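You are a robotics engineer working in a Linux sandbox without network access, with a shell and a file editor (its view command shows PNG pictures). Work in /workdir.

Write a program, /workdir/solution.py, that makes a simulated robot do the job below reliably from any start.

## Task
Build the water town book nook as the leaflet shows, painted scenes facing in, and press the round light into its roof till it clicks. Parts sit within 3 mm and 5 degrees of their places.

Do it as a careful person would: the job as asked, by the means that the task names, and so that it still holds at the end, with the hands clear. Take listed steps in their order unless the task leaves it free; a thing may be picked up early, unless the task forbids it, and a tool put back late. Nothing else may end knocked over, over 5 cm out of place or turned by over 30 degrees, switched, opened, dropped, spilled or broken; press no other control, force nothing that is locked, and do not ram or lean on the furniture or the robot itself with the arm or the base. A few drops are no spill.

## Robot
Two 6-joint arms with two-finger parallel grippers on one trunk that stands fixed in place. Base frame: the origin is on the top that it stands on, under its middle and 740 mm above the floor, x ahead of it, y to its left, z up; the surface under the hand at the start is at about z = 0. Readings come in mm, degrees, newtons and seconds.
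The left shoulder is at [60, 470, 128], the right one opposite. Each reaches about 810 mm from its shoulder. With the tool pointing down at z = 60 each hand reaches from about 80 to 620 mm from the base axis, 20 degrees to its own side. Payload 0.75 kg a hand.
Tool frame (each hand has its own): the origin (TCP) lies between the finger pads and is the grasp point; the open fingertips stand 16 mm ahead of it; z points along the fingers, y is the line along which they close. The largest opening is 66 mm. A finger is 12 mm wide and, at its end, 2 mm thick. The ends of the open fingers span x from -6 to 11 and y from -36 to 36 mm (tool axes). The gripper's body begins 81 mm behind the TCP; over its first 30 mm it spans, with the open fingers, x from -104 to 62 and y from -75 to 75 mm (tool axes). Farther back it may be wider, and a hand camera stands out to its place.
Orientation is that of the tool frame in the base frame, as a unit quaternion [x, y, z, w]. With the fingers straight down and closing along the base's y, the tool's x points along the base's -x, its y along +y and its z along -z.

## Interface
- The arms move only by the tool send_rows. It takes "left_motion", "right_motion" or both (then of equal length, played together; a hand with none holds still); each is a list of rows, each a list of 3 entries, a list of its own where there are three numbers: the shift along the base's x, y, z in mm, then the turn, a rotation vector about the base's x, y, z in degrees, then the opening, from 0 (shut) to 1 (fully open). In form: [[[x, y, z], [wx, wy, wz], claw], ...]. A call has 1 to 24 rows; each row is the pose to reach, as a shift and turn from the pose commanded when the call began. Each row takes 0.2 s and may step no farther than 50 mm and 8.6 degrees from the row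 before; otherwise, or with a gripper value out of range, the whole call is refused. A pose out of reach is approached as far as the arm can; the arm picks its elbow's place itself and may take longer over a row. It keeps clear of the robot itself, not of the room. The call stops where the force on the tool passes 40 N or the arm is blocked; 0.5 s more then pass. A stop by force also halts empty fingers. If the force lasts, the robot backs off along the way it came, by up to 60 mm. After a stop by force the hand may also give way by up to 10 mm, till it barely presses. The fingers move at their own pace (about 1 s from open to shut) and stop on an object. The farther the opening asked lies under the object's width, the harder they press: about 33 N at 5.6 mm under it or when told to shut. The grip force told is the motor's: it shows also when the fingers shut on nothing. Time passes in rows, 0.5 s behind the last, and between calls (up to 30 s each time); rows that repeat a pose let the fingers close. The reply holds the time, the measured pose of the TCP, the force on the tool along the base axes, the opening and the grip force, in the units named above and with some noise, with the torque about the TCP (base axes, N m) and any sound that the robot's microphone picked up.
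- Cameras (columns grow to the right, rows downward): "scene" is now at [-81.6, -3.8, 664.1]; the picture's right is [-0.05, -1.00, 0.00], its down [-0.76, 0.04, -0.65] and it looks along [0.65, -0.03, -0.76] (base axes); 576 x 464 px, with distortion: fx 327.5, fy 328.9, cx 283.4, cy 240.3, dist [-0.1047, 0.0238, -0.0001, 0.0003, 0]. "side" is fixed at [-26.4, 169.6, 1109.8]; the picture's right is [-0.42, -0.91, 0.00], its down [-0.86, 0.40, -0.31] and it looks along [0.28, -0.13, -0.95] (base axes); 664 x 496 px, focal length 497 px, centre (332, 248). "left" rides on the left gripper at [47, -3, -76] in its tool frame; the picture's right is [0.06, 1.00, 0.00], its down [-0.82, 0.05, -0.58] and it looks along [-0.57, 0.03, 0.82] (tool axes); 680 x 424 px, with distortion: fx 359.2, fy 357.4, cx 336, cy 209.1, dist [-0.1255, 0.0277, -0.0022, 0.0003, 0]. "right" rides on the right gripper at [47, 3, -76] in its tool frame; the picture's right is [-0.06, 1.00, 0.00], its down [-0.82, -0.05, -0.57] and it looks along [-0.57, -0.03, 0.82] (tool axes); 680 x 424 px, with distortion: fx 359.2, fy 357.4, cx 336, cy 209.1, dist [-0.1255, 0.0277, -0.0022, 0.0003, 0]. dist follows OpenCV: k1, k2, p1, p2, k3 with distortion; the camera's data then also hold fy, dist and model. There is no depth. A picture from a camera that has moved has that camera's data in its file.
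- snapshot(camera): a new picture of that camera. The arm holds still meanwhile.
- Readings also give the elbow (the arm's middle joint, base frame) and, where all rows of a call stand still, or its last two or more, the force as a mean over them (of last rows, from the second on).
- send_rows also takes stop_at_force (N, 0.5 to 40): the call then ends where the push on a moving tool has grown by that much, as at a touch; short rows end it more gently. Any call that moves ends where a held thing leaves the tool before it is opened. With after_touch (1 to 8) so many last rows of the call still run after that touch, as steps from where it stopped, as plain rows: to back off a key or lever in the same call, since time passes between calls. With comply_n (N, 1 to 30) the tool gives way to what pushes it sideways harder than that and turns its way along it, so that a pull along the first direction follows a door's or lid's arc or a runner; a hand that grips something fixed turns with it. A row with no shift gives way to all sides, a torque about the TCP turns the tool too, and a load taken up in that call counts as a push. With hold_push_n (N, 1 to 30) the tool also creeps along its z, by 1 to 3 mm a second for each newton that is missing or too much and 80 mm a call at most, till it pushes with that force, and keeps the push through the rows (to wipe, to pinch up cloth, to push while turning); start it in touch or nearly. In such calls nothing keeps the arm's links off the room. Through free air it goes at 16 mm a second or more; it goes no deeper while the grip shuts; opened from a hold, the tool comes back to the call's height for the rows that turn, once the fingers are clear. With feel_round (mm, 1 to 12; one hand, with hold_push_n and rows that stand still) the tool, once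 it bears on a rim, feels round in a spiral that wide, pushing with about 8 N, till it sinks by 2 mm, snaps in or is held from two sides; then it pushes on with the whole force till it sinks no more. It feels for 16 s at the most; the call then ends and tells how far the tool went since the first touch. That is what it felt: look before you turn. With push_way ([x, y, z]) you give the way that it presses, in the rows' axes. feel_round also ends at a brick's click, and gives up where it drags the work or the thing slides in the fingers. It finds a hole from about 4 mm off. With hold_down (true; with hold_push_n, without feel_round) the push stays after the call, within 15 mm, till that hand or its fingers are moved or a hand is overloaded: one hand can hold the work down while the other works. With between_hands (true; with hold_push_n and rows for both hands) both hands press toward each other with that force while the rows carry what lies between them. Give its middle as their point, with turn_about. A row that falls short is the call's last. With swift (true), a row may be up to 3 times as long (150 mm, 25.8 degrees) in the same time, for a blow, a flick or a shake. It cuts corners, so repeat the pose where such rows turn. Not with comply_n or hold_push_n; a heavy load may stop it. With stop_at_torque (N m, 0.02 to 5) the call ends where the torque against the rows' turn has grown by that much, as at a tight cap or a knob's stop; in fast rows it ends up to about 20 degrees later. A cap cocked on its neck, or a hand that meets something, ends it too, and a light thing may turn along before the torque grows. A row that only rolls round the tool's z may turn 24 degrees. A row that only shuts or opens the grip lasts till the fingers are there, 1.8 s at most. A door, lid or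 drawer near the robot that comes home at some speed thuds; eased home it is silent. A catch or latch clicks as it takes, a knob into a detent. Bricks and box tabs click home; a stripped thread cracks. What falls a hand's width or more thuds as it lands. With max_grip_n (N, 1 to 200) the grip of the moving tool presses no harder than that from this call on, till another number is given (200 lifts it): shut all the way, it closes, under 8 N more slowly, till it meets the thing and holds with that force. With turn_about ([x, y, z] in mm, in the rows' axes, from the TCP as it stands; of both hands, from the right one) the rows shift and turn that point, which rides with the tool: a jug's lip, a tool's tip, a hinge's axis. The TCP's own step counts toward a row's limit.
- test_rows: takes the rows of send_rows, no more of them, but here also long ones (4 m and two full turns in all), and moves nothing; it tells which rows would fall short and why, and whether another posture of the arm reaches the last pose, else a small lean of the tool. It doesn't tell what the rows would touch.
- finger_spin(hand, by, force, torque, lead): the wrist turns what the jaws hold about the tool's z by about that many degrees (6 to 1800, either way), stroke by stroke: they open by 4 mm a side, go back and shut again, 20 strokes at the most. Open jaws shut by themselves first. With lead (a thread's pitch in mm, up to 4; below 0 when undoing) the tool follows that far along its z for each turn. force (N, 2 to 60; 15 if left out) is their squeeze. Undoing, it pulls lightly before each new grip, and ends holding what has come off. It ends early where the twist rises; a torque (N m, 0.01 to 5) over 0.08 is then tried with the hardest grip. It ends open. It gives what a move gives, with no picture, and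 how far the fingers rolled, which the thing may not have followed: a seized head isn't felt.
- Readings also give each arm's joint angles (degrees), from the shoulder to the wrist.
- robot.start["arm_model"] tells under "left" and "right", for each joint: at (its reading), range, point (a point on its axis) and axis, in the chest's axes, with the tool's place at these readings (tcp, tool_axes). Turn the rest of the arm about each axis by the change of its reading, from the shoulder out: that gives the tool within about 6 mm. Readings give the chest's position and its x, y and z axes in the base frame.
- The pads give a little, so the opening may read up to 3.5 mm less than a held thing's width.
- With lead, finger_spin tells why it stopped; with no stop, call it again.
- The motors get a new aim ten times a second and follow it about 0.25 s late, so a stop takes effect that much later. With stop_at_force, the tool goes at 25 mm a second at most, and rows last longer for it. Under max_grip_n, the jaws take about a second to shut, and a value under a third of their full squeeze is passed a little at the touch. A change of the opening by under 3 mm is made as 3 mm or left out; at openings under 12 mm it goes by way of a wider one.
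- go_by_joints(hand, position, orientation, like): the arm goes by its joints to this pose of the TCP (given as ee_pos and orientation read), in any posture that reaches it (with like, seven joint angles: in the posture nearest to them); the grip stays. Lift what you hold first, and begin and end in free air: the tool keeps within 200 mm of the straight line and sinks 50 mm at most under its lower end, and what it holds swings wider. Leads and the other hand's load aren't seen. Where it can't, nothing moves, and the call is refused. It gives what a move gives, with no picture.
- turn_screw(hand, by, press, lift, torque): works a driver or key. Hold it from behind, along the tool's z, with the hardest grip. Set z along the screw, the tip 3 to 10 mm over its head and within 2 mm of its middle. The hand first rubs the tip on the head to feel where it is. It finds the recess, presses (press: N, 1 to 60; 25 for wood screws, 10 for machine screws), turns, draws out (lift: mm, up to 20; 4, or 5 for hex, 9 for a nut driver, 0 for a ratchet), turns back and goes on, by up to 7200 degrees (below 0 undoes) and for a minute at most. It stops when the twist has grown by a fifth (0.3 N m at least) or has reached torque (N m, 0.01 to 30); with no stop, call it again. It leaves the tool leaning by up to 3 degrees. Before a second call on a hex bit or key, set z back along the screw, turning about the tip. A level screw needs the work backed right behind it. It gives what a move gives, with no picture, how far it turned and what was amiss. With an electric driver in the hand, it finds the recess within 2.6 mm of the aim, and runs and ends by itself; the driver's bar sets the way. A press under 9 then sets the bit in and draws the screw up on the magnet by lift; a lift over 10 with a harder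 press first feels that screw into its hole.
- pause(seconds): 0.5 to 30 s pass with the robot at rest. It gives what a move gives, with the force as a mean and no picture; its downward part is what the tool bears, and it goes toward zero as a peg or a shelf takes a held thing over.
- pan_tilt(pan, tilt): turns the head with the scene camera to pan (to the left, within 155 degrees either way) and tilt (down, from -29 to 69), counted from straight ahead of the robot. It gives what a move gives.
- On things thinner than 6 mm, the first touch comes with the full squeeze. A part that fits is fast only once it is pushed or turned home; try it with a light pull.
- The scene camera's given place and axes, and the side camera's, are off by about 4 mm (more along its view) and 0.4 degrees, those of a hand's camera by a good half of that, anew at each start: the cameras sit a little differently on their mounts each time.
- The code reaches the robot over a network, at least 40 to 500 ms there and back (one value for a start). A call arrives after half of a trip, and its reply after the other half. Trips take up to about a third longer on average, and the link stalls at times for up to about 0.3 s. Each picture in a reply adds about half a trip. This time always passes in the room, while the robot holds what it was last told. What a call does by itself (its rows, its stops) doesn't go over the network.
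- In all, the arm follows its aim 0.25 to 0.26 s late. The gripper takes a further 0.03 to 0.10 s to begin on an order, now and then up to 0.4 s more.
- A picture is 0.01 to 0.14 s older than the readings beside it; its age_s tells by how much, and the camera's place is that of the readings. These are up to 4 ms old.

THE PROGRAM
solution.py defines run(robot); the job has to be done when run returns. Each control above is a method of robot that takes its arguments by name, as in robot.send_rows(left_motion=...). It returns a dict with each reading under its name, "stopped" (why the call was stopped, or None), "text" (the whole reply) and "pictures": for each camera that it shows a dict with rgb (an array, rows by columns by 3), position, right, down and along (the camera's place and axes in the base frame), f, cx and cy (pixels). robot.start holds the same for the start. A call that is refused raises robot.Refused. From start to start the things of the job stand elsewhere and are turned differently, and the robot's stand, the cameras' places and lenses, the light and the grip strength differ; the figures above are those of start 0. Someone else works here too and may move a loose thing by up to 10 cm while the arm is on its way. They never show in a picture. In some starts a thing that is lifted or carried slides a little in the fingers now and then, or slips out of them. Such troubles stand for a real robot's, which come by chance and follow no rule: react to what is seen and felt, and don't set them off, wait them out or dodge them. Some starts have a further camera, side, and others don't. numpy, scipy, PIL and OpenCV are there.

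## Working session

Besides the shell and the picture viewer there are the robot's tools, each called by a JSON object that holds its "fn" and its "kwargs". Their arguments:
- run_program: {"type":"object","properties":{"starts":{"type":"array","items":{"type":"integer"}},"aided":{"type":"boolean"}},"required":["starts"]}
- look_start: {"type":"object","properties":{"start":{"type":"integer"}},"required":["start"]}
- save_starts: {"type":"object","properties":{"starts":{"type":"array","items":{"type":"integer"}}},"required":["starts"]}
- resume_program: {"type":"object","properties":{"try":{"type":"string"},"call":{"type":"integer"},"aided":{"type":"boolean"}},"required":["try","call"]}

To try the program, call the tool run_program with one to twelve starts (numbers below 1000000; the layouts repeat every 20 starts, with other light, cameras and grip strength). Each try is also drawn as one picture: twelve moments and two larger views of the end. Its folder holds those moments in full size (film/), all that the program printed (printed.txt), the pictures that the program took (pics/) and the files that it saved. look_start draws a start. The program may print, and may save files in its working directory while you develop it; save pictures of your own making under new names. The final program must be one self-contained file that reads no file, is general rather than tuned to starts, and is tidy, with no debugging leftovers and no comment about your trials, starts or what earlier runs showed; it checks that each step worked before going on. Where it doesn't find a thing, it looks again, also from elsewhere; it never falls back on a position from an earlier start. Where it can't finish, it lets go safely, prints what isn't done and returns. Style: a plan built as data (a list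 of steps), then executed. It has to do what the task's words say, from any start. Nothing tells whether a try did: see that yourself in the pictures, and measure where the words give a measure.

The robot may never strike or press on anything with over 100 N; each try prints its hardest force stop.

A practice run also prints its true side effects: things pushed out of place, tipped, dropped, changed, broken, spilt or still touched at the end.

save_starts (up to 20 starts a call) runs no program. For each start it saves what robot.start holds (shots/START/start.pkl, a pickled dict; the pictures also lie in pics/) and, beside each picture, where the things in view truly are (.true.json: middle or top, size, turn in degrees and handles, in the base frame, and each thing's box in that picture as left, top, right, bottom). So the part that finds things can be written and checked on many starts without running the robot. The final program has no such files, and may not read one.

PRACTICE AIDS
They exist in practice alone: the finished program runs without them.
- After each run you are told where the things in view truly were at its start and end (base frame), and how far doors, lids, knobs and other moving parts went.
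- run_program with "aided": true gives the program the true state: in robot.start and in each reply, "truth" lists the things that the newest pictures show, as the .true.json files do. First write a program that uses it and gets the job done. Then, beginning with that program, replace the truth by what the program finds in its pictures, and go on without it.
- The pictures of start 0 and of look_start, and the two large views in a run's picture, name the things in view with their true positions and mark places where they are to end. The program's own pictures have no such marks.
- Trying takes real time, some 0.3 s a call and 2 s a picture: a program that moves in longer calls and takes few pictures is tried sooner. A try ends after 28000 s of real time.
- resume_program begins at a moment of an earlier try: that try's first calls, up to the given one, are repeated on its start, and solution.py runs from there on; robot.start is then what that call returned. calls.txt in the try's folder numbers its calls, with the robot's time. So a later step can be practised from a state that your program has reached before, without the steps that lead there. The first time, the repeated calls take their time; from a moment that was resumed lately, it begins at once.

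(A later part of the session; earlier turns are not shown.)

```bash
cd /workdir && cat src/i_eyes.py src/j_skills.py src/k_grips.py
```

```text
# ------------------------------------------------------------------ looking

PAVING = np.array([(x, y, 0) for x in (-62, -25, -12, 20, 32, 66) for y in (-40, 40)], float)
CELL = 4


def probes(shape, pose):
    """Points in a shape that stands at this pose, and points close around it, on a few levels."""
    corners = apply(pose, shape.corners)
    low, high = corners.min(0), corners.max(0)
    points = RNG.uniform(low - 14, high + 14, (20000, 3))
    points[:, 2] = RNG.choice(np.linspace(low[2], high[2], 13)[1::2].round(), len(points))
    outside = shape.depths(apply(inv(pose), points)).min(1)
    return points[outside < -0.5][:160], points[(outside > 5) & (outside < 14)][:160]


class View:
    """A picture, the pose of its camera, and the robot's body as it stood then."""

    def __init__(self, room, name, picture, camera):
        self.room, self.name, self.picture, self.camera = room, name, picture, camera
        self.arm = room.arms.get(name)
        self.body = [(FOOT, [shift(*shoulder)], 0) for shoulder in SHOULDERS.values()]
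        for arm in room.arms.values():
            if arm is self.arm:
                self.read, self.fingers = arm.read, finger_shape(round(arm.opening))
                self.tool = [camera, inv(arm.calibration.mount())]
                self.body += [(shape, self.tool + [inv(arm.pose) @ pose], 1.5) for shape, pose in arm.body()[3:]]
            else:
                self.body += [(shape, [pose], 4) for shape, pose in arm.body()]
        self.paints = {}

    def screens(self, without):
        ground = (self.room.board, self.room.plinth.shape)
        things = [(shape, [pose], 0 if shape in ground else 1) for shape, pose in self.room.things()]
        return [screen for screen in things + self.body if screen[0] is not without]

    def sight(self, shape, links):
        return Sight(self.picture, [self.camera], shape, links, self.screens(shape))

    def pixels(self, points):
        return self.picture.pixels(apply(inv(self.camera.pose), points))

    def scale(self, point):
        """Pixels to a millimetre at this point."""
        return self.picture.focal / np.linalg.norm(point - self.camera.pose[:3, 3])

    def over_table(self):
        """At half size: which pixels have the table behind them."""
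        (width, height), centre = self.picture.size, self.picture.centre
        rays = np.dstack(np.meshgrid(np.arange(0, width, 2) - centre[0], np.arange(0, height, 2) - centre[1],
                                     self.picture.focal)) @ self.camera.pose[:3, :3].T
        ground = self.camera.pose[:2, 3] - rays[..., :2] * self.camera.pose[2, 3] / np.minimum(rays[..., 2:], -1)
        low, high = np.transpose(TABLE)
        return self.picture.valid[::2, ::2] & ((ground > low - 20) & (ground < high + 20)).all(-1)

    def likeness(self, paint):
        if paint not in self.paints:
            self.paints[paint] = likeness(self.picture.colours[::2, ::2], np.array(PAINT[paint])).astype(np.float32)
        return self.paints[paint]

    def painted(self, part):
        """At half size: where the picture shows a part's paints, and where it shows anything new on the table."""
        free = self.over_table.astype(np.float32)
        for shape, links, _ in self.screens(part.shape):
            pose = inv(self.camera.pose) @ links_of(links)[0]
            for corners in shape.solids * (shape is not self.room.board):
                corners = apply(pose, corners)
                if corners[:, 2].mean() > 5:
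                    outline = np.clip(self.picture.pixels(corners) / 2, -3000, 3000).round().astype(np.int32)
                    cv2.fillConvexPoly(free, cv2.convexHull(outline), 0)
        like = np.max([self.likeness(paint) for paint in part.keys], axis=0) ** 4
        plain = np.maximum(self.likeness("table"), self.likeness("board")) ** 4
        return np.dstack([free * like / (like + plain + 0.004), free])


class Eyes:
    """Takes pictures and finds the parts in them."""

    def __init__(self, robot, room):
        self.robot, self.room = robot, room
        self.gains, self.latest = {}, {}

    def take(self, name):
        data = self.robot.snapshot(camera=name)["pictures"][name]
        gain = self.gains.get(name, np.full(3, 170 / max(np.percentile(data["rgb"], 95), 1)))
        picture, arm = Picture(data, gain), self.room.arms.get(name)
        self.latest[name] = picture
        if arm is None:
            return View(self.room, name, picture, Unknown(picture.read, 4, 0.4))
        return self.imagine(arm, arm.joints[None])[0]

    def imagine(self, arm, postures):
        """Views from some postures of an arm, all with its latest picture."""
        cameras, doubts = arm.tool(postures) @ arm.calibration.mount(), arm.calibration.doubt(postures)
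        return [View(self.room, arm.hand, self.latest[arm.hand], Unknown(camera, spread=doubt))
                for camera, doubt in zip(cameras, doubts)]

    def balance(self, view):
        """Sets a camera's colours by the plinth's paving."""
        seen = look_up(view.picture.rgb, view.pixels(apply(self.room.plinth.pose, PAVING))[None])[0]
        lit = np.median(seen[np.argsort(seen.sum(1))[4:]], axis=0)
        self.gains[view.name] = np.array([179, 180, 174]) / np.maximum(lit, 20)
        view.picture.balance(self.gains[view.name])
        view.paints.clear()

    def orient(self, view):
        """Finds the camera's pose by the plinth. Tells whether that worked."""
        plinth, camera, focal = self.room.plinth, view.camera, view.picture.focal
        sight = view.sight(plinth.shape, [plinth.pose])
        doubt = np.sqrt(np.diag(camera.doubt))
        span = view.scale(plinth.pose[:3, 3]) * doubt[:2].max() + focal * doubt[3:5].max()
        if span > 8:
            right, down = slide(sight, int(2.5 * span), 3)[1] / focal
            camera.pose = camera.pose @ nudge([0, 0, 0, down, -right, 0])
        fit([sight], [camera], (18, 10, 6, 3, 3) if span > 4 else (8, 3, 3))
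        return sight.match > 0.55 and sight.length > 300

    def guesses(self, part, views):
        """Poses on the table in which a part would fill its paints in all the views, likeliest first."""
        grid = np.stack(np.meshgrid(np.arange(*TABLE[0], CELL), np.arange(*TABLE[1], CELL), [0.0]), -1)[:, :, 0]
        grid[..., 2] = self.room.floor(grid)
        maps, rim = [view.painted(part) for view in views], int(part.shape.radius / CELL) + 5

        @functools.cache
        def layer(height):
            points = (grid + height * UP).astype(np.float32)
            shown, seen = sum(look_up(image, view.pixels(points) / 2)
                              for view, image in zip(views, maps)).transpose(2, 0, 1)
            return np.pad((shown + 0.15) / (seen + 0.6), rim, "edge")

        def filled(points):
            cells = np.rint(points[:, :2] / CELL).astype(int) + rim
            return sum(layer(z)[y:y + grid.shape[0], x:x + grid.shape[1]]
                       for (x, y), z in zip(cells, points[:, 2])) / len(points)

        found = []
        for rest in part.rests:
            rest = shift(*-apply(rest, (part.sign or part.shape).middle) * (1, 1, 0)) @ rest
            rest = shift(z=-apply(rest, part.shape.corners)[:, 2].min()) @ rest
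            inner, outer = probes(part.sign or part.shape, rest)
            period = 360 / len(part.turns) if abs(rest[2, 2]) > 0.9 else 360
            abouts = np.arange(0, period, 6 if part.shape.radius > 80 else 15)
            scores = np.array([filled(apply(turn("z", about), inner)) - filled(apply(turn("z", about), outer))
                               for about in abouts])
            peaks = np.argwhere(scores == maximum_filter(scores, (5, 11, 11), mode=("wrap", "nearest", "nearest")))
            for k, row, column in peaks[np.argsort(-scores[tuple(peaks.T)])[:12]]:
                found.append((scores[k, row, column], shift(*grid[row, column]) @ turn("z", abouts[k]) @ rest))
        return sorted(found, key=lambda guess: -guess[0])

    def measure(self, part, pose, views, mm=(6, 6, 2), degrees=(4, 4, 8), reaches=(10, 5, 3)):
        """Fits a part to some views, whose cameras may give a little: (match, pose, sights)."""
        middle = apply(pose, part.shape.middle)
        unknown = Unknown(shift(*middle), mm, degrees)
        sights = [view.sight(part.shape, [unknown, shift(*-middle) @ pose]) for view in views]
        sights = [sight for sight in sights if len(sight.edges(40)) > 8]
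        for sight in sights:
            camera = sight.camera[0]
            sight.camera = [Unknown(camera.pose, spread=camera.spread)]
        fit(sights, [unknown] + [sight.camera[0] for sight in sights], reaches)
        return match_of(sights), unknown.pose @ shift(*-middle) @ pose, sights

    def roll(self, part, links, views):
        """The turn about its axis at which the square peg of a round part fits the views best."""
        def tried(about):
            unknown = Unknown(turn("z", about), 0.8, (0.5, 0.5, 5))
            sights = [Sight(view.picture, [view.camera], part.foot, links + [unknown], view.screens(part.shape))
                      for view in views]
            return fit(sights, [unknown], (4, 2, 2)), heading(unknown.pose)

        scores, abouts = np.transpose(list(map(tried, range(-45, 45, 9))))
        return turn("z", np.angle(np.exp(8 * (scores - scores.max()) + 4j * abouts * DEG).sum(), deg=True) / 4)

    def search(self, part, views):
        """The pose on the table that best explains the views, and how well: (match, pose)."""
        large = part.shape.radius > 80
        doubts = ((15, 15, 0.3), (0.3, 0.3, 6), (26, 12, 6, 3)) if large else ((6, 6, 3), (6, 6, 8), (12, 6, 3))

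        def tried(pose):
            match, pose, sights = self.measure(part, pose, views, *doubts)
            return sum((sight.match - 0.35) * sight.length for sight in sights), match, pose

        def filled(pose):
            points = probes(part.sign or part.shape, pose)[0][None]
            shown, seen = sum(look_up(view.painted(part), view.pixels(points) / 2)[0].sum(0) for view in views)
            return shown / (seen + 1)

        clips = [self.room.plinth.pose @ clip for clip in part.clips]
        if clips and max(fills := list(map(filled, clips))) > 0.35:
            _, match, pose = max((tried(clips[np.argmax(fills)] @ turn("z", about)) for about in (0, 180)),
                                 key=lambda one: one[0])
            if match > part.sure:
                return match, pose
        guesses, found = self.guesses(part, views), []
        for score, guess in guesses[:10]:
            if found and score < 0.9 * guesses[0][0] and max(match for _, match, _ in found) > part.sure:
                break
            found.append(tried(guess))
        _, _, pose = max(found, key=lambda one: one[0])
        if large:
            variants = [shift(y=share * part.shape.half[1]) for share in (-0.6, -0.3, 0.3, 0.6)] + [turn("z", 180)]
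            found += [tried(pose @ variant) for variant in variants]
        return max(found, key=lambda one: one[0])[1:]


# ------------------------------------------------------------------ getting to know the robot and the table

PARKED = {"left": np.array([-8, -30, 105, 0, 80, 0]) * DEG, "right": np.array([8, -30, 105, 0, 80, 0]) * DEG}
LARGE_FIRST = ("sky", "green wall", "red wall", "gate", "roof", "leaflet",
               "tree", "pagoda", "bridge", "beam", "light", "lamp", "boat")


def viewpoints(arm, target, distances, elevations, margin, count=2500, obstacles=None):
    """Free postures in which the arm's camera sees a point between its open fingers."""
    low, high = zip((-180, 180), elevations, (-180, 180), (-14, 2), distances)
    about, elevation, roll, aside, distance = RNG.uniform(low, high, (count, 5)).T
    rays = spin("z", about * DEG) @ spin("y", (90 + elevation) * DEG) @ spin("z", roll * DEG)
    cameras = np.tile(np.eye(4), (count, 1, 1))
    cameras[:, :3, :3] = rays @ spin("x", aside * DEG)
    cameras[:, :3, 3] = target - distance[:, None] * rays[..., 2]
    joints = arm.solve(cameras @ inv(arm.calibration.mount()))
    joints = joints[(joint_room(joints) > 6) & (np.abs(joints[:, 3]) < 100 * DEG)][:count // 10]
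    obstacles = arm.room.obstacles(arm) if obstacles is None else obstacles
    return joints[arm.clearance(joints, obstacles, care=margin + 1) > margin]


def effort(start, ends):
    return np.linalg.norm((ends - start) * LEVERS, axis=-1)


def novelty_costs(eyes, earlier):
    """What speaks against each place for a camera, because earlier views were taken near it."""
    return sum(2 * np.exp(-((eyes - view.camera.pose[:3, 3]) ** 2).sum(1) / 150**2) for view in earlier)


class Scout:
    """Moves the cameras about, to calibrate the arms and to find things."""

    def __init__(self, robot):
        self.robot, self.room = robot, Room()
        self.arms = [Arm(robot, hand, self.room) for hand in HANDS]
        self.eyes = Eyes(robot, self.room)
        self.plinth = self.room.plinth

    def park(self, arm):
        if effort(arm.joints, PARKED[arm.hand]) > 60:
            arm.travel(PARKED[arm.hand])

    def nearest_arm(self, point):
        """The arm that is nearer to a point. The other one makes room."""
        arm = min(self.arms, key=lambda arm: np.linalg.norm(arm.shoulder - point))
        self.park(arm.other)
        return arm

    def go_to_one(self, arm, postures, costs):
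        """Goes to the cheapest posture that has a free route."""
        for k in np.argsort(costs)[:4]:
            corners = route(arm, postures[k], arm.margin())
            if corners is not None:
                return arm.take_route(corners)
        raise Trouble(f"the {arm.hand} arm finds no place to look from")

    def find_plinth(self):
        for pan, tilt in ((0, 52), (20, 56), (-20, 56), (0, 40)):
            self.robot.pan_tilt(pan=pan, tilt=tilt)
            view = self.eyes.take("scene")
            match, pose = self.eyes.search(self.plinth, [view])
            if match > 0.15:
                self.plinth.pose = shift(*pose[:2, 3], PLINTH_TOP) @ turn("z", heading(pose))
                self.eyes.balance(view)
                return view
        raise Trouble("the plinth is not to be seen")

    def calibrate(self, arm, count, distances):
        """Looks at the plinth from the postures that teach the most."""
        views = []
        for _ in range(2 * count):
            postures = viewpoints(arm, self.plinth.pose[:3, 3], distances, (40, 85), arm.margin() + 5)
            gain = np.linalg.slogdet(arm.calibration.doubt(postures))[1]
            self.go_to_one(arm, postures, effort(arm.joints, postures) / 350 - gain)
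            view = self.eyes.take(arm.hand)
            if self.eyes.orient(view):
                self.eyes.balance(view)
                arm.calibration.learn(view.read, view.camera)
                views.append(view)
                if len(views) == count:
                    self.find_fingers(arm, views)
                    return views
        raise Trouble(f"the {arm.hand} camera does not find the plinth")

    def find_fingers(self, arm, views):
        """Learns from the fingers in its own pictures how the camera sits on the hand."""
        mount = Unknown(MOUNTS[arm.hand], (2, 2, 3), 0.3)
        sights = [Sight(view.picture, [mount], view.fingers, []) for view in views]
        fit(sights, [mount], (24, 12, 5, 3))
        if match_of(sights) > 0.55:
            arm.calibration.mount_seen = (as_six(inv(mount.guess) @ mount.pose),
                                          np.linalg.inv(mount.spread + Calibration.NOISE / 2))
            arm.calibration.learn()

    def in_sight(self, eye, points, without=()):
        """Which points no known thing hides from the eye."""
        hidden = [shape.hides(inv(pose)[:3, :3] @ eye + inv(pose)[:3, 3], apply(inv(pose), points))
                  for shape, pose in self.room.things(without) if shape is not self.room.board]
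        return ~np.any(hidden, axis=0)

    def look_over(self, arm, target, earlier=()):
        """A view of the table around a point, from another side than the earlier ones."""
        postures = viewpoints(arm, target, (230, 400), (50, 90), arm.margin() + 5)
        eyes = (arm.tool(postures) @ arm.calibration.mount())[:, :3, 3]
        costs = effort(arm.joints, postures) / 500 + novelty_costs(eyes, earlier)
        costs += [4 * np.mean(~self.in_sight(eye, target + circle(25, 20, 6))) for eye in eyes]
        self.go_to_one(arm, postures, costs)
        return self.eyes.take(arm.hand)

    def least_seen(self, views):
        """The point near the board that the views show worst."""
        points = apply(self.plinth.pose, RNG.uniform((-210, -480, -10), (290, 480, -10), (600, 3)))
        leaflet, seen = self.room.parts["leaflet"], np.zeros(len(points))
        for view in views:
            eye = view.camera.pose[:3, 3]
            seen += (view.picture.shows(view.pixels(points)) * self.in_sight(eye, points)
                     / np.linalg.norm(points - eye, axis=1) ** 2)
        if leaflet.pose is not None:
            seen[leaflet.shape.distances(apply(inv(leaflet.pose), points), 60) < 50] = np.inf
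        return points[seen.argmin()]

    def find(self, parts, views, rounds=6):
        """Finds parts on the table, and takes more views while some are missing."""
        for attempt in range(rounds + 1):
            leads = []
            for part in parts:
                if part.pose is None:
                    match, pose = self.eyes.search(part, views)
                    if match > part.sure:
                        part.pose = pose
                    else:
                        leads.append(apply(pose, part.shape.middle) * (1, 1, 0))
            if not leads or attempt == rounds:
                return
            for target in (leads[attempt % len(leads)], self.least_seen(views)):
                with contextlib.suppress(Trouble):
                    views.append(self.look_over(self.nearest_arm(target), target, views))

    def survey(self):
        """Calibrates both arms and finds all the parts."""
        for arm in self.arms:
            arm.restart()
            self.park(arm)
        views = [self.find_plinth()]
        for arm in self.arms:
            views += self.calibrate(arm, 5, (260, 400))
            for x, y in ((520, 200), (220, 200), (300, 420), (540, 420)):
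                with contextlib.suppress(Trouble):
                    views.append(self.look_over(arm, np.array([x, y * np.sign(arm.shoulder[1]), 0])))
            self.park(arm)
        self.find([self.room.parts[name] for name in LARGE_FIRST], views)


# ------------------------------------------------------------------ choosing a grip

APPROACH = np.array([shift(z=-back) for back in (0, 8, 22, 50)])
LIFT = 32


def wide(grip):
    """The opening with which the hand comes to a grip."""
    return min(grip.width + 24, FULL_OPENING)


def loose(grip):
    """The opening with which the hand leaves a grip."""
    return max(grip.width + 6, 15)


def awkwardness(arm, tools, opening, obstacles):
    """What speaks against the open hand going straight to or from each pose, and against lifting it there."""
    costs, fingers = np.full(len(tools), np.inf), finger_balls(round(opening))
    index = np.flatnonzero((tools[:, 2, 2] < -0.15) & (np.abs(tools[:, 2, 1]) < 0.55))
    ways = np.concatenate([tools[index, None] @ APPROACH, shift(z=LIFT) @ tools[index, None]], axis=1)
    joints = arm.solve(ways)
    room = joint_room(joints).min(1)
    keep = (room > 1) & (np.ptp(joints, axis=1).max(1) < 60 * DEG)
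    index, ways, joints, room = index[keep], ways[keep, :-1].reshape(-1, 4, 4), joints[keep, :-1], room[keep]
    by_fingers, by_palm = (np.maximum(clear.reshape(-1, len(APPROACH)).min(1), 1e-9) for clear in (
        clearance(obstacles, carry(ways, fingers), fingers[:, 3], 8),
        arm.clearance(joints.reshape(-1, 6), obstacles, 20, PALM_BALLS)))
    costs[index] = (2 / by_fingers + 6 / by_palm + (9 / room) ** 2
                    + (np.arccos(np.clip(-tools[index, 2, 2], -1, 1)) / (50 * DEG)) ** 2)
    return np.where(costs < 12, costs, np.inf)


def free_spots(room, part, count=60):
    """Poses on clear and level ground in which a part can be left: lying as it does, or upright if it is squat."""
    rests = [frame(part.pose[:3, :3])] * bool(abs(part.pose[2, 2]) < 0.5) + [np.eye(4)] * bool(part.shape.half[2] < 30)
    points, spots = cover(part.shape), []
    for (x, y, about), rest in zip(RNG.uniform((150, -330, -180), (520, 420, 180), (1500, 3)), itertools.cycle(rests)):
        pose = room.put_down(part.shape, shift(x, y) @ turn("z", about) @ rest @ shift(*-part.shape.middle))
        around = apply(pose, points)
        level = np.ptp(room.floor(around[:, None] + circle(15, 0, 4))) == 0
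        if level and all(shape.distances(apply(inv(place), around + 12 * UP), 30).min()
                         > (10 if shape is room.board else 28) for shape, place in room.things([part])):
            spots.append(pose)
            if len(spots) == count:
                break
    return spots


@dataclass
class Move:
    """One way of carrying a part: to where it belongs, or to where it can be taken better."""
    cost: float
    arm: Arm
    grip: Grip
    tool: np.ndarray  # in the part's frame
    target: np.ndarray  # of the part
    final: bool


def best_move(room, part, goals, arms, spots=(), haste=0.0):
    """The first of the moves that bring a part to one of its goals most easily, maybe by way of spots; or None."""
    poses, options = [part.pose, *goals, *spots], []
    final = (0 < np.arange(len(poses))) & (np.arange(len(poses)) <= len(goals))
    for arm, grip in itertools.product(arms, part.grips):
        tools, penalties = map(np.array, zip(*grip.poses()))
        shut, obstacles = finger_balls(round(grip.width + 3)), room.obstacles(arm, [part])
        depths = part.shape.depths(carry(tools, shut).reshape(-1, 3)).min(1).reshape(len(tools), -1)
        table = np.array([awkwardness(arm, pose @ tools, loose(grip) if last else wide(grip),
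                                      obstacles + [(part.shape, pose)]) for pose, last in zip(poses, final)])
        table += np.where((depths > shut[:, 3]).all(1), penalties / 2, np.inf)
        table[0] += haste * np.nan_to_num(effort(arm.joints, arm.solve(part.pose @ tools @ APPROACH[-1])))
        options += [(arm, grip, tool, costs) for tool, costs in zip(tools, table.T) if np.isfinite(costs).sum() > 1]
    if not options:
        return None
    table, places = np.array([option[3] for option in options]), np.array(poses)[:, :3, 3]
    steps = np.array([(table + table[:, [k]]).min(0) for k in range(len(poses))])
    steps += np.linalg.norm(places[:, None] - places, axis=-1) / 400
    steps[final] = np.inf
    weights = np.where(final, 1, 0.4)
    onward = dijkstra((weights * steps + ~final).T, indices=np.flatnonzero(final), min_only=True)
    totals = (weights * steps[0] + ~final + onward)[1:]
    if np.isinf(totals.min()):
        return None
    target = 1 + totals.argmin()
    arm, grip, tool, _ = options[(table[:, 0] + table[:, target]).argmin()]
    return Move(totals.min(), arm, grip, tool, poses[target], final[target])
```

```bash
cd /workdir && cat src/l_builder.py src/m_plan.py dev/trace.py dev/e2.py dev/rec.py dev/build.py dev/mock.py dev/t7.py dev/tr.sh dev/hist.py dev/ov.py
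```

```text
# ------------------------------------------------------------------ taking and placing

class Study:
    """A part and the parts that it goes onto, fitted together to the views of both hands."""

    def __init__(self, room, part, links, seats, views):
        self.plinth, self.part, self.links, self.views = room.plinth, part, links, views
        self.seats = {seat: Unknown(seat.pose, 1, 1) for seat in seats}
        self.unknowns = list(dict.fromkeys([link for link in links if isinstance(link, Unknown)]
                                           + list(self.seats.values()) + [view.camera for view in views]))
        self.sights = [sight for view in views for sight in self.sights_in(view)]

    def sights_in(self, view):
        return ([view.sight(self.part.shape, self.links), view.sight(self.plinth.shape, [self.plinth.pose])]
                + [view.sight(seat.shape, [unknown]) for seat, unknown in self.seats.items()])

    @property
    def pose(self):
        return links_of(self.links)[0]

    def fit(self, reaches=(9, 4, 3)):
        """Tells whether the part and what it goes onto were found."""
        fit(self.sights, self.unknowns, reaches)
        self.matches = [match_of([sight for sight in self.sights if (sight.shape is self.part.shape) == own])
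                        for own in (True, False)]
        return self.matches[0] > 0.35 and self.matches[1] > 0.45

    def doubts(self, views):
        """How far the part's tips would be in doubt, with each of these views added."""
        points = self.part.tips if len(self.part.tips) > 1 else circle(12, 0, 2)
        tips, ways = np.repeat(apply(self.pose, points), 3, axis=0), np.tile(np.diag([1, 1, 0.5]), (len(points), 1))
        slopes = slopes_of(self.links, tips, ways, self.unknowns)
        for seat in self.seats.values():
            slopes -= slopes_of([seat], tips, ways, self.unknowns) / len(self.seats)
        known, doubts = firmness_of(self.unknowns) + sum(sight.firmness(self.unknowns) for sight in self.sights), []
        for view in views:
            firmness = (block_diag(known, firmness_of([view.camera]))
                        + sum(sight.firmness(self.unknowns + [view.camera]) for sight in self.sights_in(view)))
            doubts.append(np.trace(slopes @ np.linalg.inv(firmness)[:-6, :-6] @ slopes.T) / len(points))
        return np.sqrt(doubts)

    def goal(self):
        """Where the part belongs, turned as it nearly is, and shifted as far as its seats are off their places."""
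        goal = min(self.part.goals(self.plinth), key=lambda goal: gap(goal, self.pose)[1])
        point = apply(goal, self.part.tip)
        places = [apply(unknown.pose @ inv(self.plinth.pose @ seat.place), point) for seat, unknown in self.seats.items()]
        return shift(*np.mean(places or [point], axis=0) - point) @ goal


class Builder(Scout):
    """Takes the parts and puts them in their places."""

    def locate(self, part, views, mm=5, degrees=5):
        """Finds a part near where it was, as the hand whose views these are will meet it."""
        middle = apply(part.pose, part.shape.middle)
        unknown = Unknown(shift(*middle), (mm, mm, 2.5), degrees)
        links = [unknown, shift(*-middle) @ part.pose]
        sights = [view.sight(part.shape, links) for view in views]
        fit(sights, [unknown], (24, 12, 5, 3) if mm > 2 else (8, 4, 3))
        self.match = match_of(sights)
        if match_of(sights) < 0.45:
            part.state = "lost"
            raise Trouble(f"the {part.name} is not where it was")
        part.pose = links_of(links)[0]

    def find_again(self, part):
        around, part.pose, views = apply(part.pose, part.shape.middle) * (1, 1, 0), None, []
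        arm = self.nearest_arm(around)
        for _ in range(3):
            with contextlib.suppress(Trouble):
                views.append(self.look_over(arm, around, views))
        self.find([part], views)
        if part.pose is None:
            raise Trouble(f"the {part.name} is not to be found")
        part.state = "loose"

    def read_roll(self, part):
        """Looks at the peg of a round part, to see how that is turned."""
        foot, views = part.pose[:3, 3], []
        arm = self.nearest_arm(foot)
        for _ in range(2):
            postures = viewpoints(arm, foot, (140, 230), (25, 80), arm.margin() + 3, 6000)
            eyes = (arm.tool(postures) @ arm.calibration.mount())[:, :3, 3]
            costs = unit(eyes - foot) @ part.pose[:3, 2] + np.linalg.norm(eyes - foot, axis=1) / 150
            costs += [3 * (1 - self.in_sight(eye, foot + circle(7, 0, 4), [part]).mean()) for eye in eyes]
            self.go_to_one(arm, postures, costs + novelty_costs(eyes, views) / 2)
            views.append(self.eyes.take(arm.hand))
        self.locate(part, views[:1])
        self.locate(part, views, 2, 2)
        part.pose = part.pose @ self.eyes.roll(part, [part.pose], views)

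    def plan_move(self, part):
        for arm in self.arms:
            self.park(arm)
        goals = part.goals(self.plinth)[::1 + len(part.turns) // 10]
        move = best_move(self.room, part, goals, self.arms)
        for count in (50, 150):
            if move is None or move.cost > 5 + count // 100 * 9:
                move = best_move(self.room, part, goals, self.arms, free_spots(self.room, part, count))
        if move is None:
            raise Trouble(f"no hand can take the {part.name} where it lies")
        return move

    def take(self, part):
        """Takes a part and lifts it. Returns the move that it was taken for."""
        if part.foot:
            self.read_roll(part)
        move = self.plan_move(part)
        arm, weights = move.arm, np.array([1, 1, 1, 30, 30, 30])
        arm.claw = wide(move.grip) / FULL_OPENING
        planned = part.pose
        arm.travel(arm.solve(planned @ move.tool @ APPROACH[-1]))
        views = [self.eyes.take(arm.hand)]
        self.locate(part, views)
        if not np.all(np.less(gap(planned @ move.tool, part.pose @ move.tool), (14, 10))):
            raise Trouble(f"the {part.name} lies otherwise than it seemed")
        arm.glide(part.pose @ move.tool @ APPROACH[2])
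        arm.wait()
        self.locate(part, views + [self.eyes.take(arm.hand)], 2, 2)
        arm.settle(part.pose @ move.tool @ APPROACH[1], np.zeros(3), weights, 1.5, 2)
        arm.settle(part.pose @ move.tool, np.zeros(3), weights, 1, 3)
        arm.open_to(0)
        arm.stay()
        if not move.grip.fills(arm.opening):
            arm.open_to(wide(move.grip))
            part.state = "lost"
            raise Trouble(f"the fingers have missed the {part.name}")
        arm.load, arm.hold, part.state = part, inv(arm.pose) @ part.pose, "held"
        self.move = move
        arm.glide(shift(z=LIFT) @ arm.pose, 6)

    def study_load(self, arm, seats, views):
        slip = Unknown(np.eye(4), (2, 1, 2), (2, 4, 2))
        roll = [Unknown(np.eye(4), 0.01, (0.01, 0.01, 8))] * bool(arm.load.foot)
        return Study(self.room, arm.load, views[0].tool + [slip, arm.hold] + roll, seats, views)

    def post_helper(self, arm, seats, goal):
        """Brings the other hand's camera to where it sees best how the held part meets its place."""
        helper, part, tool = arm.other, arm.load, goal @ inv(arm.hold)
        later = [thing for pose in (tool, tool @ APPROACH[-1]) for thing in arm.body(arm.solve(pose))]
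        helper.claw = 1.0
        target = apply(goal, part.tip) + (part.depth + part.shape.radius / 5) * UP
        postures = viewpoints(helper, target, (130 + part.shape.radius / 2, 300), (10, 65), helper.margin() + 3, 6000,
                              self.room.obstacles(helper) + later)[:70]
        study = self.study_load(arm, seats, self.eyes.imagine(arm, arm.joints[None]))
        self.doubts = study.doubts(self.eyes.imagine(helper, postures))
        self.go_to_one(helper, postures, 3 * np.log(self.doubts) + effort(helper.joints, postures) / 1000)

    def sight_load(self, arm, seats):
        """Measures how the held part stands. Returns where it has to go."""
        arm.wait()
        part, views = arm.load, [self.eyes.take(one.hand) for one in (arm, arm.other)]
        study = self.study_load(arm, seats, views)
        self.study = study
        if not study.fit():
            raise Trouble(f"the cameras do not make out the held {part.name}")
        arm.hold = inv(arm.pose) @ study.pose
        if part.foot:
            arm.hold = arm.hold @ self.eyes.roll(part, [study.pose], views[1:])
        return study.goal()

    def insert(self, arm, step, goal):
        """Brings the held part over its place and presses it home."""
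        part, seats = arm.load, [self.room.parts[name] for name in step.onto]
        aside = self.plinth.pose[:3, :2] @ part.aside
        weights = np.r_[1, 1, 0.4, np.full(3, max(20, 0.5 * part.shape.radius))]

        def tool(height, share=0.0):
            return shift(*share * aside + (part.depth + height) * UP) @ goal @ inv(arm.hold)

        def settle(height, share=0.0, within=0.7, tries=4):
            arm.settle(tool(height, share), apply(arm.hold, part.tip), weights, within, tries)

        def height():
            return apply(arm.pose @ arm.hold, part.tip)[2] - apply(goal, part.tip)[2] - part.depth

        arm.travel(arm.solve(tool(16, 1)))
        self.post_helper(arm, seats, goal)
        goal = self.sight_load(arm, seats)
        settle(8, 1, 1.5)
        if any(aside):
            settle(5, 0.3, 1.2)
        for _ in range(3):
            settle(4, 0.08, 1)
            goal = self.sight_load(arm, seats)
            settle(2, 0.06)
            settle(-5, tries=2)
            if height() < -3:
                break
            settle(6, 0.3, 1.5)
        else:
            raise Trouble(f"the {part.name} does not go in")
        settle(-part.depth, within=1, tries=2)
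        for newtons in (8, 16, 24, 0):
            arm.bear(apply(arm.pose @ arm.hold, part.tip), newtons)
            self.height = height() + part.depth

    def let_go(self, arm, opening):
        part = arm.load
        part.pose, part.state, arm.load = arm.pose @ arm.hold, "loose", None
        arm.open_to(opening)
        arm.glide(arm.pose @ APPROACH[-1], 7)

    def lay_down(self, arm, target):
        """Leaves the held part on a free spot."""
        arm.travel(arm.solve(shift(z=25) @ target @ inv(arm.hold)))
        weights = np.array([0.3, 0.3, 1, 50, 50, 20])
        for height in (6, -1.5):
            arm.settle(shift(z=height) @ target @ inv(arm.hold), np.zeros(3), weights, 1.2, 2)

    def check(self, arm, part, step):
        """Looks whether a part sits in its place."""
        arm.wait()
        place = Unknown(np.eye(4), (1.5, 1.5, 4), 2)
        study = Study(self.room, part, [part.pose, place], [self.room.parts[name] for name in step.onto],
                      [self.eyes.take(one.hand) for one in (arm, arm.other)])
        self.study = study
        found = study.fit()
        if found:
            part.pose = study.pose
        goal = study.goal()
        self.off = as_six(inv(goal) @ study.pose)
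        return found and gap(goal @ shift(*part.shape.middle), study.pose @ shift(*part.shape.middle))[0] < 2.5

    def recover(self):
        """Brings the arms clear of things after a mishap, and notes a part that has left the fingers."""
        for arm in self.arms:
            if arm.load:
                with contextlib.suppress(Stopped):
                    arm.stay()
                if not self.move.grip.fills(arm.opening):
                    arm.load.pose, arm.load.state, arm.load = arm.pose @ arm.hold, "lost", None
            if arm.clearance(arm.joints[None], self.room.obstacles(arm), 15)[0] < 12:
                with contextlib.suppress(Trouble):
                    arm.glide(shift(z=LIFT) @ arm.pose if arm.load else arm.pose @ APPROACH[-1], 7)
            if arm.adrift:
                arm.restart()

    def advance(self, step):
        """Takes a part on from the state that it is in."""
        part = self.room.parts[step.part]
        if part.state == "lost":
            self.find_again(part)
        if part.state == "loose":
            self.take(part)
        move = self.move
        if move.final:
            self.insert(move.arm, step, move.target)
            self.let_go(move.arm, loose(move.grip))
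            self.check(move.arm, part, step)
            part.state = "placed"
        else:
            self.lay_down(move.arm, move.target)
            self.let_go(move.arm, wide(move.grip))

    def do(self, step, tries=6):
        for _ in range(tries):
            try:
                self.advance(step)
            except Trouble:
                self.recover()
            if self.room.parts[step.part].state == "placed":
                return True
        return False


# ------------------------------------------------------------------ the plan

@dataclass
class Step:
    part: str
    onto: tuple = ()  # what it rests on, if not the plinth
    force: float = 15  # newtons, to press it home


PLAN = [
    Step("tree"),
    Step("pagoda"),
    Step("bridge"),
    Step("boat"),
    Step("lamp"),
    Step("sky"),
    Step("green wall"),
    Step("red wall"),
    Step("gate"),
    Step("beam", onto=("green wall", "red wall")),
    Step("roof", onto=("sky", "green wall", "red wall", "gate")),
    Step("light", onto=("roof",), force=25),
]
NAMES={'plinth':'nook plinth','leaflet':'book nook leaflet','tree':'willow tree','pagoda':'red pagoda','bridge':'arched bridge','boat':'canal boat','lamp':'lamp post','sky':'night sky panel','green wall':'green side wall','red wall':'red side wall','gate':'moon gate panel','beam':'lantern beam','roof':'nook roof','light':'round light'}
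# dev-only tracing: overlays and short notes
def _closeup(sights, centre, span, box=330):
    s0 = sights[0]; p = s0.picture; im = np.ascontiguousarray((255 * np.clip(p.rgb / 255., 0, 1) ** .7).astype(np.uint8)[:, :, ::-1])
    cam = links_of(s0.camera)[0]; q = apply(inv(cam), centre); c = p.pixels(q); z = box / (span * p.focal / np.linalg.norm(q))
    f = -1 if cam[2, 1] > 0 else 1
    M = np.array([[f * z, 0, box / 2 - f * z * c[0]], [0, f * z, box / 2 - f * z * c[1]]]); out = cv2.warpAffine(im, M, (box, box), flags=cv2.INTER_CUBIC)
    for s in sights:
        e = s.edges(1500)
        if not len(e): continue
        o, st = e.evidence(p, 3); good = (st * np.exp(-.5 * o**2)).max(1)
        for u, g in zip(e.pixels @ M[:, :2].T + M[:, 2], good): cv2.circle(out, (int(round(u[0])), int(round(u[1]))), 0, (0, 255, 0) if g > .25 else (255, 0, 255), -1)
    return out
TR = {'n': 0, 'log': open('trace.txt', 'w'), 'b': None}
def note(*a, loud=False):
    b = TR['b']; t = ' '.join(str(x) for x in a)
    TR['log'].write('%4d %6.1f %s\n' % (len(b.robot.log), b.robot.clock, t)); TR['log'].flush()
    if loud: print(t)
def _wrap(cls, name, after=None, before=None):
    f = getattr(cls, name)
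    def g(self, *a, **k):
        if before: before(self, *a, **k)
        try: r = f(self, *a, **k)
        except Trouble as e:
            if not getattr(e, 'noted', 0): note('TROUBLE in', name, e, loud=True); e.noted = 1
            raise
        if after: after(self, r, *a, **k)
        return r
    setattr(cls, name, g)
def _six(s): return '%s %s' % (s[:3].round(1), (s[3:] / DEG).round(1))
def _save(ims, label):
    TR['n'] += 1; im = np.hstack(ims); cv2.putText(im, '%d %s' % (TR['n'], label), (3, 14), 0, .45, (0, 255, 255), 1); cv2.imwrite('o%03d.jpg' % TR['n'], im)
def _truth(st):
    T = {t['name']: t for e in TR['b'].robot.log[-2:] for t in e[2].get('truth', [])}; t = T.get(NAMES[st.part.name]); p = T.get('nook plinth')
    if not (t and p): return ''
    mine = inv(st.plinth.pose) @ st.pose
    return 'ERR %s %.0f' % ((apply(mine, st.part.shape.middle) - np.array(t['centre']) + p['centre'] + (0, 0, 11)).round(1), (heading(mine) - t['yaw'] + p['yaw'] + 45) % 90 - 45)
def _study(st, r, *a, **k):
    part = st.part; centre = (apply(st.pose, part.tip) + apply(st.pose, part.shape.middle)) / 2
    _save([_closeup([s for s in st.sights if s.picture is v.picture], centre, 60 + 1.7 * part.shape.radius) for v in st.views], '%s %.2f %.2f' % (part.name, *st.matches))
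    g = st.goal(); note('  study o%d' % TR['n'], np.round(st.matches, 2), 'tip off', (apply(st.pose, part.tip) - apply(g, part.tip)).round(1), (as_six(st.pose @ inv(g))[3:] / DEG).round(1),
         'slip', [_six(as_six(u.pose)) for u in st.links if isinstance(u, Unknown)][-1 - (len(st.links) > 4)], _truth(st), 'cam', [np.linalg.norm(as_six(inv(v.camera.guess) @ v.camera.pose)[:3]).round(1).item() for v in st.views])
def _locate(b, r, part, views, *a, **k):
    v = views[-1]; _save([_closeup([v.sight(part.shape, [part.pose])], apply(part.pose, part.shape.middle), 40 + 2 * part.shape.radius)], '%s %.2f' % (part.name, b.match))
    note('  locate o%d' % TR['n'], r, round(b.match, 2), _six(as_six(inv(TR['p']) @ part.pose)))
_wrap(Study, 'fit', _study)
_wrap(Builder, 'locate', _locate, lambda b, part, *a, **k: TR.update(p=part.pose))
_wrap(Arm, 'steer', lambda a, r, goal, point, w: note('    steer', a.hand[0], _six(TR['m']), '->', _six(a.miss(goal, apply(a.pose, TR['pt']))), 'F', a.force, r.get('sound') or ''),
      lambda a, goal, point, w: TR.update(m=a.miss(goal, point), pt=apply(inv(a.pose), point)))
_wrap(Arm, 'bear', lambda a, r, point, n, **k: note('    bear', n, 'moved', (apply(a.pose, TR['pt']) - point).round(1), _six(as_six(inv(TR['p0']) @ a.pose)), 'F', a.force, 'w', a.opening, r.get('sound') or ''),
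      lambda a, point, n, **k: TR.update(pt=apply(inv(a.pose), point), p0=a.pose))
_wrap(Arm, 'open_to', lambda a, r, w: note('    open', a.hand[0], w, '->', a.opening))
_wrap(Builder, 'plan_move', lambda b, m, part: note('move', part.name, m.arm.hand, 'cost %.1f' % m.cost, 'lean', round(np.arccos(-m.tool[2, 2]) / DEG), 'final' if m.final else m.target[:3, 3].round()))
_wrap(Builder, 'post_helper', lambda b, r, *a: note('  helper doubts', np.sort(b.doubts)[[0, len(b.doubts) // 2, -1]], len(b.doubts)))
_wrap(Builder, 'check', lambda b, r, arm, part, step: note('CHECK', part.name, r, _six(b.off), loud=not r))
_wrap(Scout, 'find', lambda b, r, parts, views, **k: note('found', len(views), 'views; missing', [p.name for p in parts if p.pose is None]))
_wrap(Eyes, 'roll', lambda e, r, part, links, views: (_save([_closeup([Sight(v.picture, [v.camera], part.foot, links + [r], v.screens(part.shape))], apply(links[0], (0, 0, 10)), 45) for v in views], 'roll'), note('  roll o%d' % TR['n'], round(heading(r), 1))))
for _n in ('take', 'insert', 'let_go', 'lay_down', 'recover', 'find_again', 'read_roll', 'advance'): _wrap(Builder, _n, None, lambda *a, _n=_n, **k: note(' ', _n))
def save_state(b, name):
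    pickle.dump({'calls': len(b.robot.log) - 1, 'gains': b.eyes.gains, 'parts': {n: (p.pose, p.state) for n, p in b.room.parts.items()},
                 'arms': {a.hand: dict(cal=(a.calibration.values, a.calibration.spread, a.calibration.seen, a.calibration.mount_seen), aim=a.aim, way=a.way, trim=a.trim, claw=a.claw) for a in b.arms}}, open('state_%s.pkl' % name.replace(' ', '_'), 'wb'))
@recorded
def run(robot):
    b = Builder(robot); robot.note = b.room.arms; TR['b'] = b
    b.survey()
    for step in PLAN:
        save_state(b, step.part)
        if not b.do(step, 4):
            note('FAILED', step.part, loud=True)
            if any(a.load for a in b.arms): break
import pickle, time, traceback
np.set_printoptions(suppress=True, linewidth=200, precision=2)
class Recorder:
    def __init__(s, robot):
        s._r = robot; s.Refused = robot.Refused; s.start = robot.start; s.log = [('start', {}, s._pack(robot.start), {})]; s.note = {}; s.clock = 0
    def _pack(s, rep):
        rep = dict(rep)
        rep['pictures'] = {k: dict(v, rgb=cv2.imencode('.png', v['rgb'])[1]) for k, v in rep.get('pictures', {}).items()}
        return rep
    def __getattr__(s, name):
        def call(**kw):
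            try: rep = getattr(s._r, name)(**kw)
            except s.Refused as e:
                s.log.append((name, kw, {'refused': str(e)}, {})); print('REFUSED', name, e); raise
            s.clock = rep.get('clock', s.clock)
            odd = {k: v for k, v in rep.items() if v and not k.startswith(('left', 'right', 'chest', 'head')) and k not in ('text', 'clock', 'truth', 'pictures')}
            if odd and 'note' in globals(): note('    REPLY', name, odd)
            s.log.append((name, kw, s._pack(rep), {h: a.aim.copy() for h, a in s.note.items()}))
            return rep
        return call
def recorded(job):
    def run(robot):
        if type(robot).__name__ == 'Replay': return job(robot)
        rec = Recorder(robot); t = time.process_time()
        try: job(rec)
        except Exception: print(traceback.format_exc()[-1500:])
        finally: pickle.dump(rec.log, open('log.pkl', 'wb')); print('calls', len(rec.log), 'clock', rec.clock, 'cpu', round(time.process_time() - t))
    return run
import sys,glob
def source(files=None):
    return ''.join(open(f).read() for f in sorted(glob.glob('/workdir/src/*.py'))).rstrip('\n')+'\n'
if __name__=='__main__':
    s=source()
    for f in sys.argv[1:]: s+='\n\n'+open('/workdir/dev/'+f+'.py').read()
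    open('/workdir/solution.py','w').write(s); compile(s,'solution.py','exec'); print(len(s.split('\n')),'lines')
# kinematic mock: no vision, perfect joints. usage: mock.py layouts...
exec(open('/workdir/dev/g1.py').read().split("if __name__")[0])
import traceback
class Mock:
    class Refused(Exception): pass
    def __init__(s,k):
        s.start=pickle.load(open(f'/workdir/shots/{k}/start.pkl','rb')); s.rep=dict(s.start,stopped=None); s.clock=0; s.calls=0; s.pics=0
        s.aim={h:reading(s.start,h) for h in HANDS}; s.log=[]
    def put(s,h):
        q=solve_joints(SHOULDERS[h],s.aim[h]); a=s.b.room.arms[h]
        if np.isnan(q).any(): print('OUT OF REACH',h); raise SystemExit
        P=chain(SHOULDERS[h],q+DROOP*weight_on_joints(q)-FRICTION*a.way)[3]
        s.rep[h+'_ee_pos']=P[:3,3]; s.rep[h+'_orientation']=Rotation.from_matrix(P[:3,:3]).as_quat()
    def send_rows(s,**kw):
        s.calls+=1
        for h in HANDS:
            if h+'_motion' in kw:
                rows=kw[h+'_motion']; d,w,c=rows[-1]; A=s.aim[h]; s.clock+=.2*len(rows)+.8
                s.aim[h]=frame(Rotation.from_rotvec(w,degrees=True).as_matrix()@A[:3,:3],A[:3,3]+d); s.put(h)
                s.rep[h+'_gripper_width']=max(66*c,s.width if c==0 else 0)
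        return s.rep
    def go_by_joints(s,hand,position,orientation,like=None): s.aim[hand]=frame(Rotation.from_quat(orientation).as_matrix(),position); s.put(hand); return s.rep
    def pause(s,seconds): s.clock+=seconds; return s.rep
    def pan_tilt(s,**k): return s.rep
    def snapshot(s,camera): s.pics+=1; return {'pictures':{camera:s.start['pictures'][camera]}}
def fit(sights,unknowns,reaches=0):
    for s in sights: s.match,s.length=.9,500
Eyes.orient=lambda s,v: (setattr(v.camera,'spread',Calibration.NOISE),True)[1]
Eyes.balance=lambda s,v: None
_pm=Builder.plan_move
def pm(b,part):
    r=m=_pm(b,part); b.robot.width=m.grip.width; print(' %s:%s%d%s'%(part.name[:3],m.arm.hand[0],round(np.arccos(-m.tool[2,2])/DEG),'' if m.final else '>'),end=''); return r
Builder.plan_move=pm
Eyes.roll=lambda *a: np.eye(4)
_rc=Builder.recover
Builder.recover=lambda b: (print(" !!",sys.exc_info()[1],end=""),_rc(b))
_ph=Builder.post_helper
def ph(b,*a): _ph(b,*a); print('(%.2f/%d)'%(b.doubts.min(),len(b.doubts)),end='',flush=True)
Builder.post_helper=ph
Arm.bear=lambda *a,**k:{}
for k in map(int,sys.argv[1:]):
    W=world(k).room.parts; rob=Mock(k); b=Builder(rob); rob.b=b; t=time.time(); print(k,end='')
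    Eyes.search=lambda s,part,views:(.9,W[part.name].pose if W[part.name].pose is not None else shift(355,397,3))
    try:
        b.survey()
        for step in PLAN:
            try:
                if not b.do(step,3): raise Trouble("failed")
            except Trouble as e:
                print(' !!',step.part,e); p=b.room.parts[step.part]; p.pose=p.goals(b.plinth)[0]; p.state='placed'
                for a in b.arms: a.load=None
    except Exception: print(traceback.format_exc()[-900:])
    print(' | clock',round(rob.clock),'calls',rob.calls,'pics',rob.pics,'cpu',round(time.time()-t))
import sys; sys.path.insert(0,'/workdir/dev')
from lib import *
def restore(run,name,upto):
    L=load(run); rob=Feed(L[0][2]); b=Builder(rob); st=pickle.load(open(f'/workdir/runs/{run}/state_{name}.pkl','rb'))
    b.eyes.gains=st['gains']
    for n,(p,s) in st['parts'].items(): b.room.parts[n].pose,b.room.parts[n].state=p,s
    for a in b.arms: c=a.calibration; c.values,c.spread,c.seen,c.mount_seen=st['arms'][a.hand]['cal']
    def view(i):
        rep=next(e[2] for e in L[:i][::-1] if 'left_ee_pos' in e[2])
        for a in b.arms: a.take_in(rep)
        rob.rep=L[i][2]; return b.eyes.take(L[i][1]['camera'])
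    return b,L,view
if __name__=='__main__':
  tiles=[]
  for run,calls in (('008_start3',(75,81)),('008_start4',(88,))):
    b,L,view=restore(run,'tree',0); p=b.room.parts['tree']
    for i in calls:
        v=view(i); b.eyes.orient(v); t=[t for t in L[i][2]['truth'] if 'tree' in t['name']][0]
        pose=true_pose(b,p,{x['name']:x for x in L[0][2]['truth']+L[i][2]['truth']}); p.pose=None
        u=Unknown(pose,3,(4,4,.1)); S=[v.sight(p.shape,[u])]; fit(S,[u],(10,5,3)); r=b.eyes.roll(p,[u.pose],[v])
        print(run,i,round(S[0].match,2),'roll err',round(heading(r),1),np.round(b.eyes.rolls,1).tolist())
        tiles.append(closeup([Sight(v.picture,[v.camera],p.foot,[u.pose@r],v.screens(p.shape))],330)); tiles.append(closeup(S,330))
  sheet(tiles,4,'/workdir/v/a.png')
#!/bin/bash
# tr.sh run fromclock toclock [steer]  : filtered trace
awk -v a=$2 -v b=$3 '$2>=a && $2<=b' /workdir/runs/$1/trace.txt | if [ -z "$4" ]; then grep -v "steer\|open \|  advance\|   take\|let_go\|  insert\|helper doubts"; else cat; fi | sed 's/  */ /g; s/\[ /[/g; s/ \]/]/g' | cut -c1-170
import sys,pickle
# hist.py run [name-substring]: changes of the true poses over a run
L=pickle.load(open(f'/workdir/runs/{sys.argv[1]}/log.pkl','rb')); last={}; clock=0
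for i,(n,kw,rep,_) in enumerate(L):
    clock=rep.get('clock',clock)
    for t in rep.get('truth',[]):
        if len(sys.argv)>2 and not any(a in t['name'] for a in sys.argv[2:]): continue
        v=[*t['centre'],t['yaw'],t['tilt']]
        if t['name'] in last and max(abs(a-b) for a,b in zip(v,last[t['name']]))>2: print(i,round(clock),t['name'],[int(a) for a in v])
        if t['name'] not in last or max(abs(a-b) for a,b in zip(v,last[t['name']]))>2: last[t['name']]=v
import sys,cv2,numpy as np
# ov.py run:n,n,n run:n ... -> v/a.png (rows packed to 1320 px)
tiles=[]
for a in sys.argv[1:]:
    run,ns=a.split(':')
    for n in ns.split(','):
        im=cv2.imread(f'/workdir/runs/{run}/o{int(n):03d}.jpg'); tiles+=[im[:,k:k+330] for k in range(0,im.shape[1],330)]
sys.path.insert(0,'/workdir/dev'); from sheet import sheet
sheet(tiles,4,'/workdir/v/a.png')
```

```bash
cd /workdir && ls runs/ && grep -n "move roof\|move light\|CHECK\|FAILED\|TROUBLE" runs/009_start19/trace.txt | cut -c1-150 | tail -32
```

```text
002_start0
003_start0
004_start0
004_start1
004_start3
005_start0
005_start1
006_start0
006_start1
007_start0
007_start1
007_start2
007_start3
007_start4
007_start5
008_start19
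008_start3
008_start4
009_start1
009_start19
009_start3
009_start4
010_start1
010_start19
9:  66  207.9 TROUBLE in locate the tree is not where it was
20:  83  259.8 TROUBLE in locate the tree is not where it was
31: 100  311.2 TROUBLE in locate the tree is not where it was
42: 117  364.4 TROUBLE in locate the tree is not where it was
44: 117  364.4 FAILED tree
80: 166  458.6 CHECK pagoda True [ 0.2 -0.1  0.8] [-0.1 -0.5  0.4]
111: 209  535.7 CHECK bridge True [0.1 0.  0.1] [-0.1  0.   0. ]
143: 252  611.7 CHECK boat True [-0.2  0.  -0.8] [-0.5 -0.1 -0.5]
169: 290  685.5 CHECK lamp True [-0.  -0.3 -0. ] [-0.   0.2  0. ]
224: 359  795.1 CHECK sky True [ 0.1  0.3 -0.4] [-0.2 -0.1 -0.1]
259: 405  874.2 CHECK green wall True [ 2.7 -1.1 -0.8] [-0.5 -0.6 -0.2]
263: 410  888.9 TROUBLE in locate the red wall is not where it was
270: 421  917.8 TROUBLE in locate the red wall is not where it was
325: 490 1021.7 TROUBLE in insert the red wall does not go in
347: 517 1057.3 CHECK red wall True [-0.5  0.3  0.3] [0.  0.3 0.3]
361: 539 1107.8 TROUBLE in insert the cameras do not make out the held gate
395: 578 1162.2 CHECK gate True [-1.1 -1.4  0.3] [-0.3  0.3 -0. ]
427: 622 1243.9 CHECK beam True [-0.1 -0.5 -0. ] [-0.7  0.3  0.1]
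430: 626 1258.5 move roof right cost 3.6 lean 10 final
476: 685 1341.2 TROUBLE in insert the roof does not go in
510: 726 1387.9 TROUBLE in insert the roof does not go in
551: 774 1444.1 TROUBLE in insert the roof does not go in
589: 819 1501.1 CHECK roof True [-0.6  1.4 -1.7] [-0.1  0.1  0.1]
592: 822 1516.5 move light left cost 3.3 lean 30 final
622: 863 1581.4 CHECK light True [-0.1  0.2  0.7] [0.6 0.4 1.5]
```

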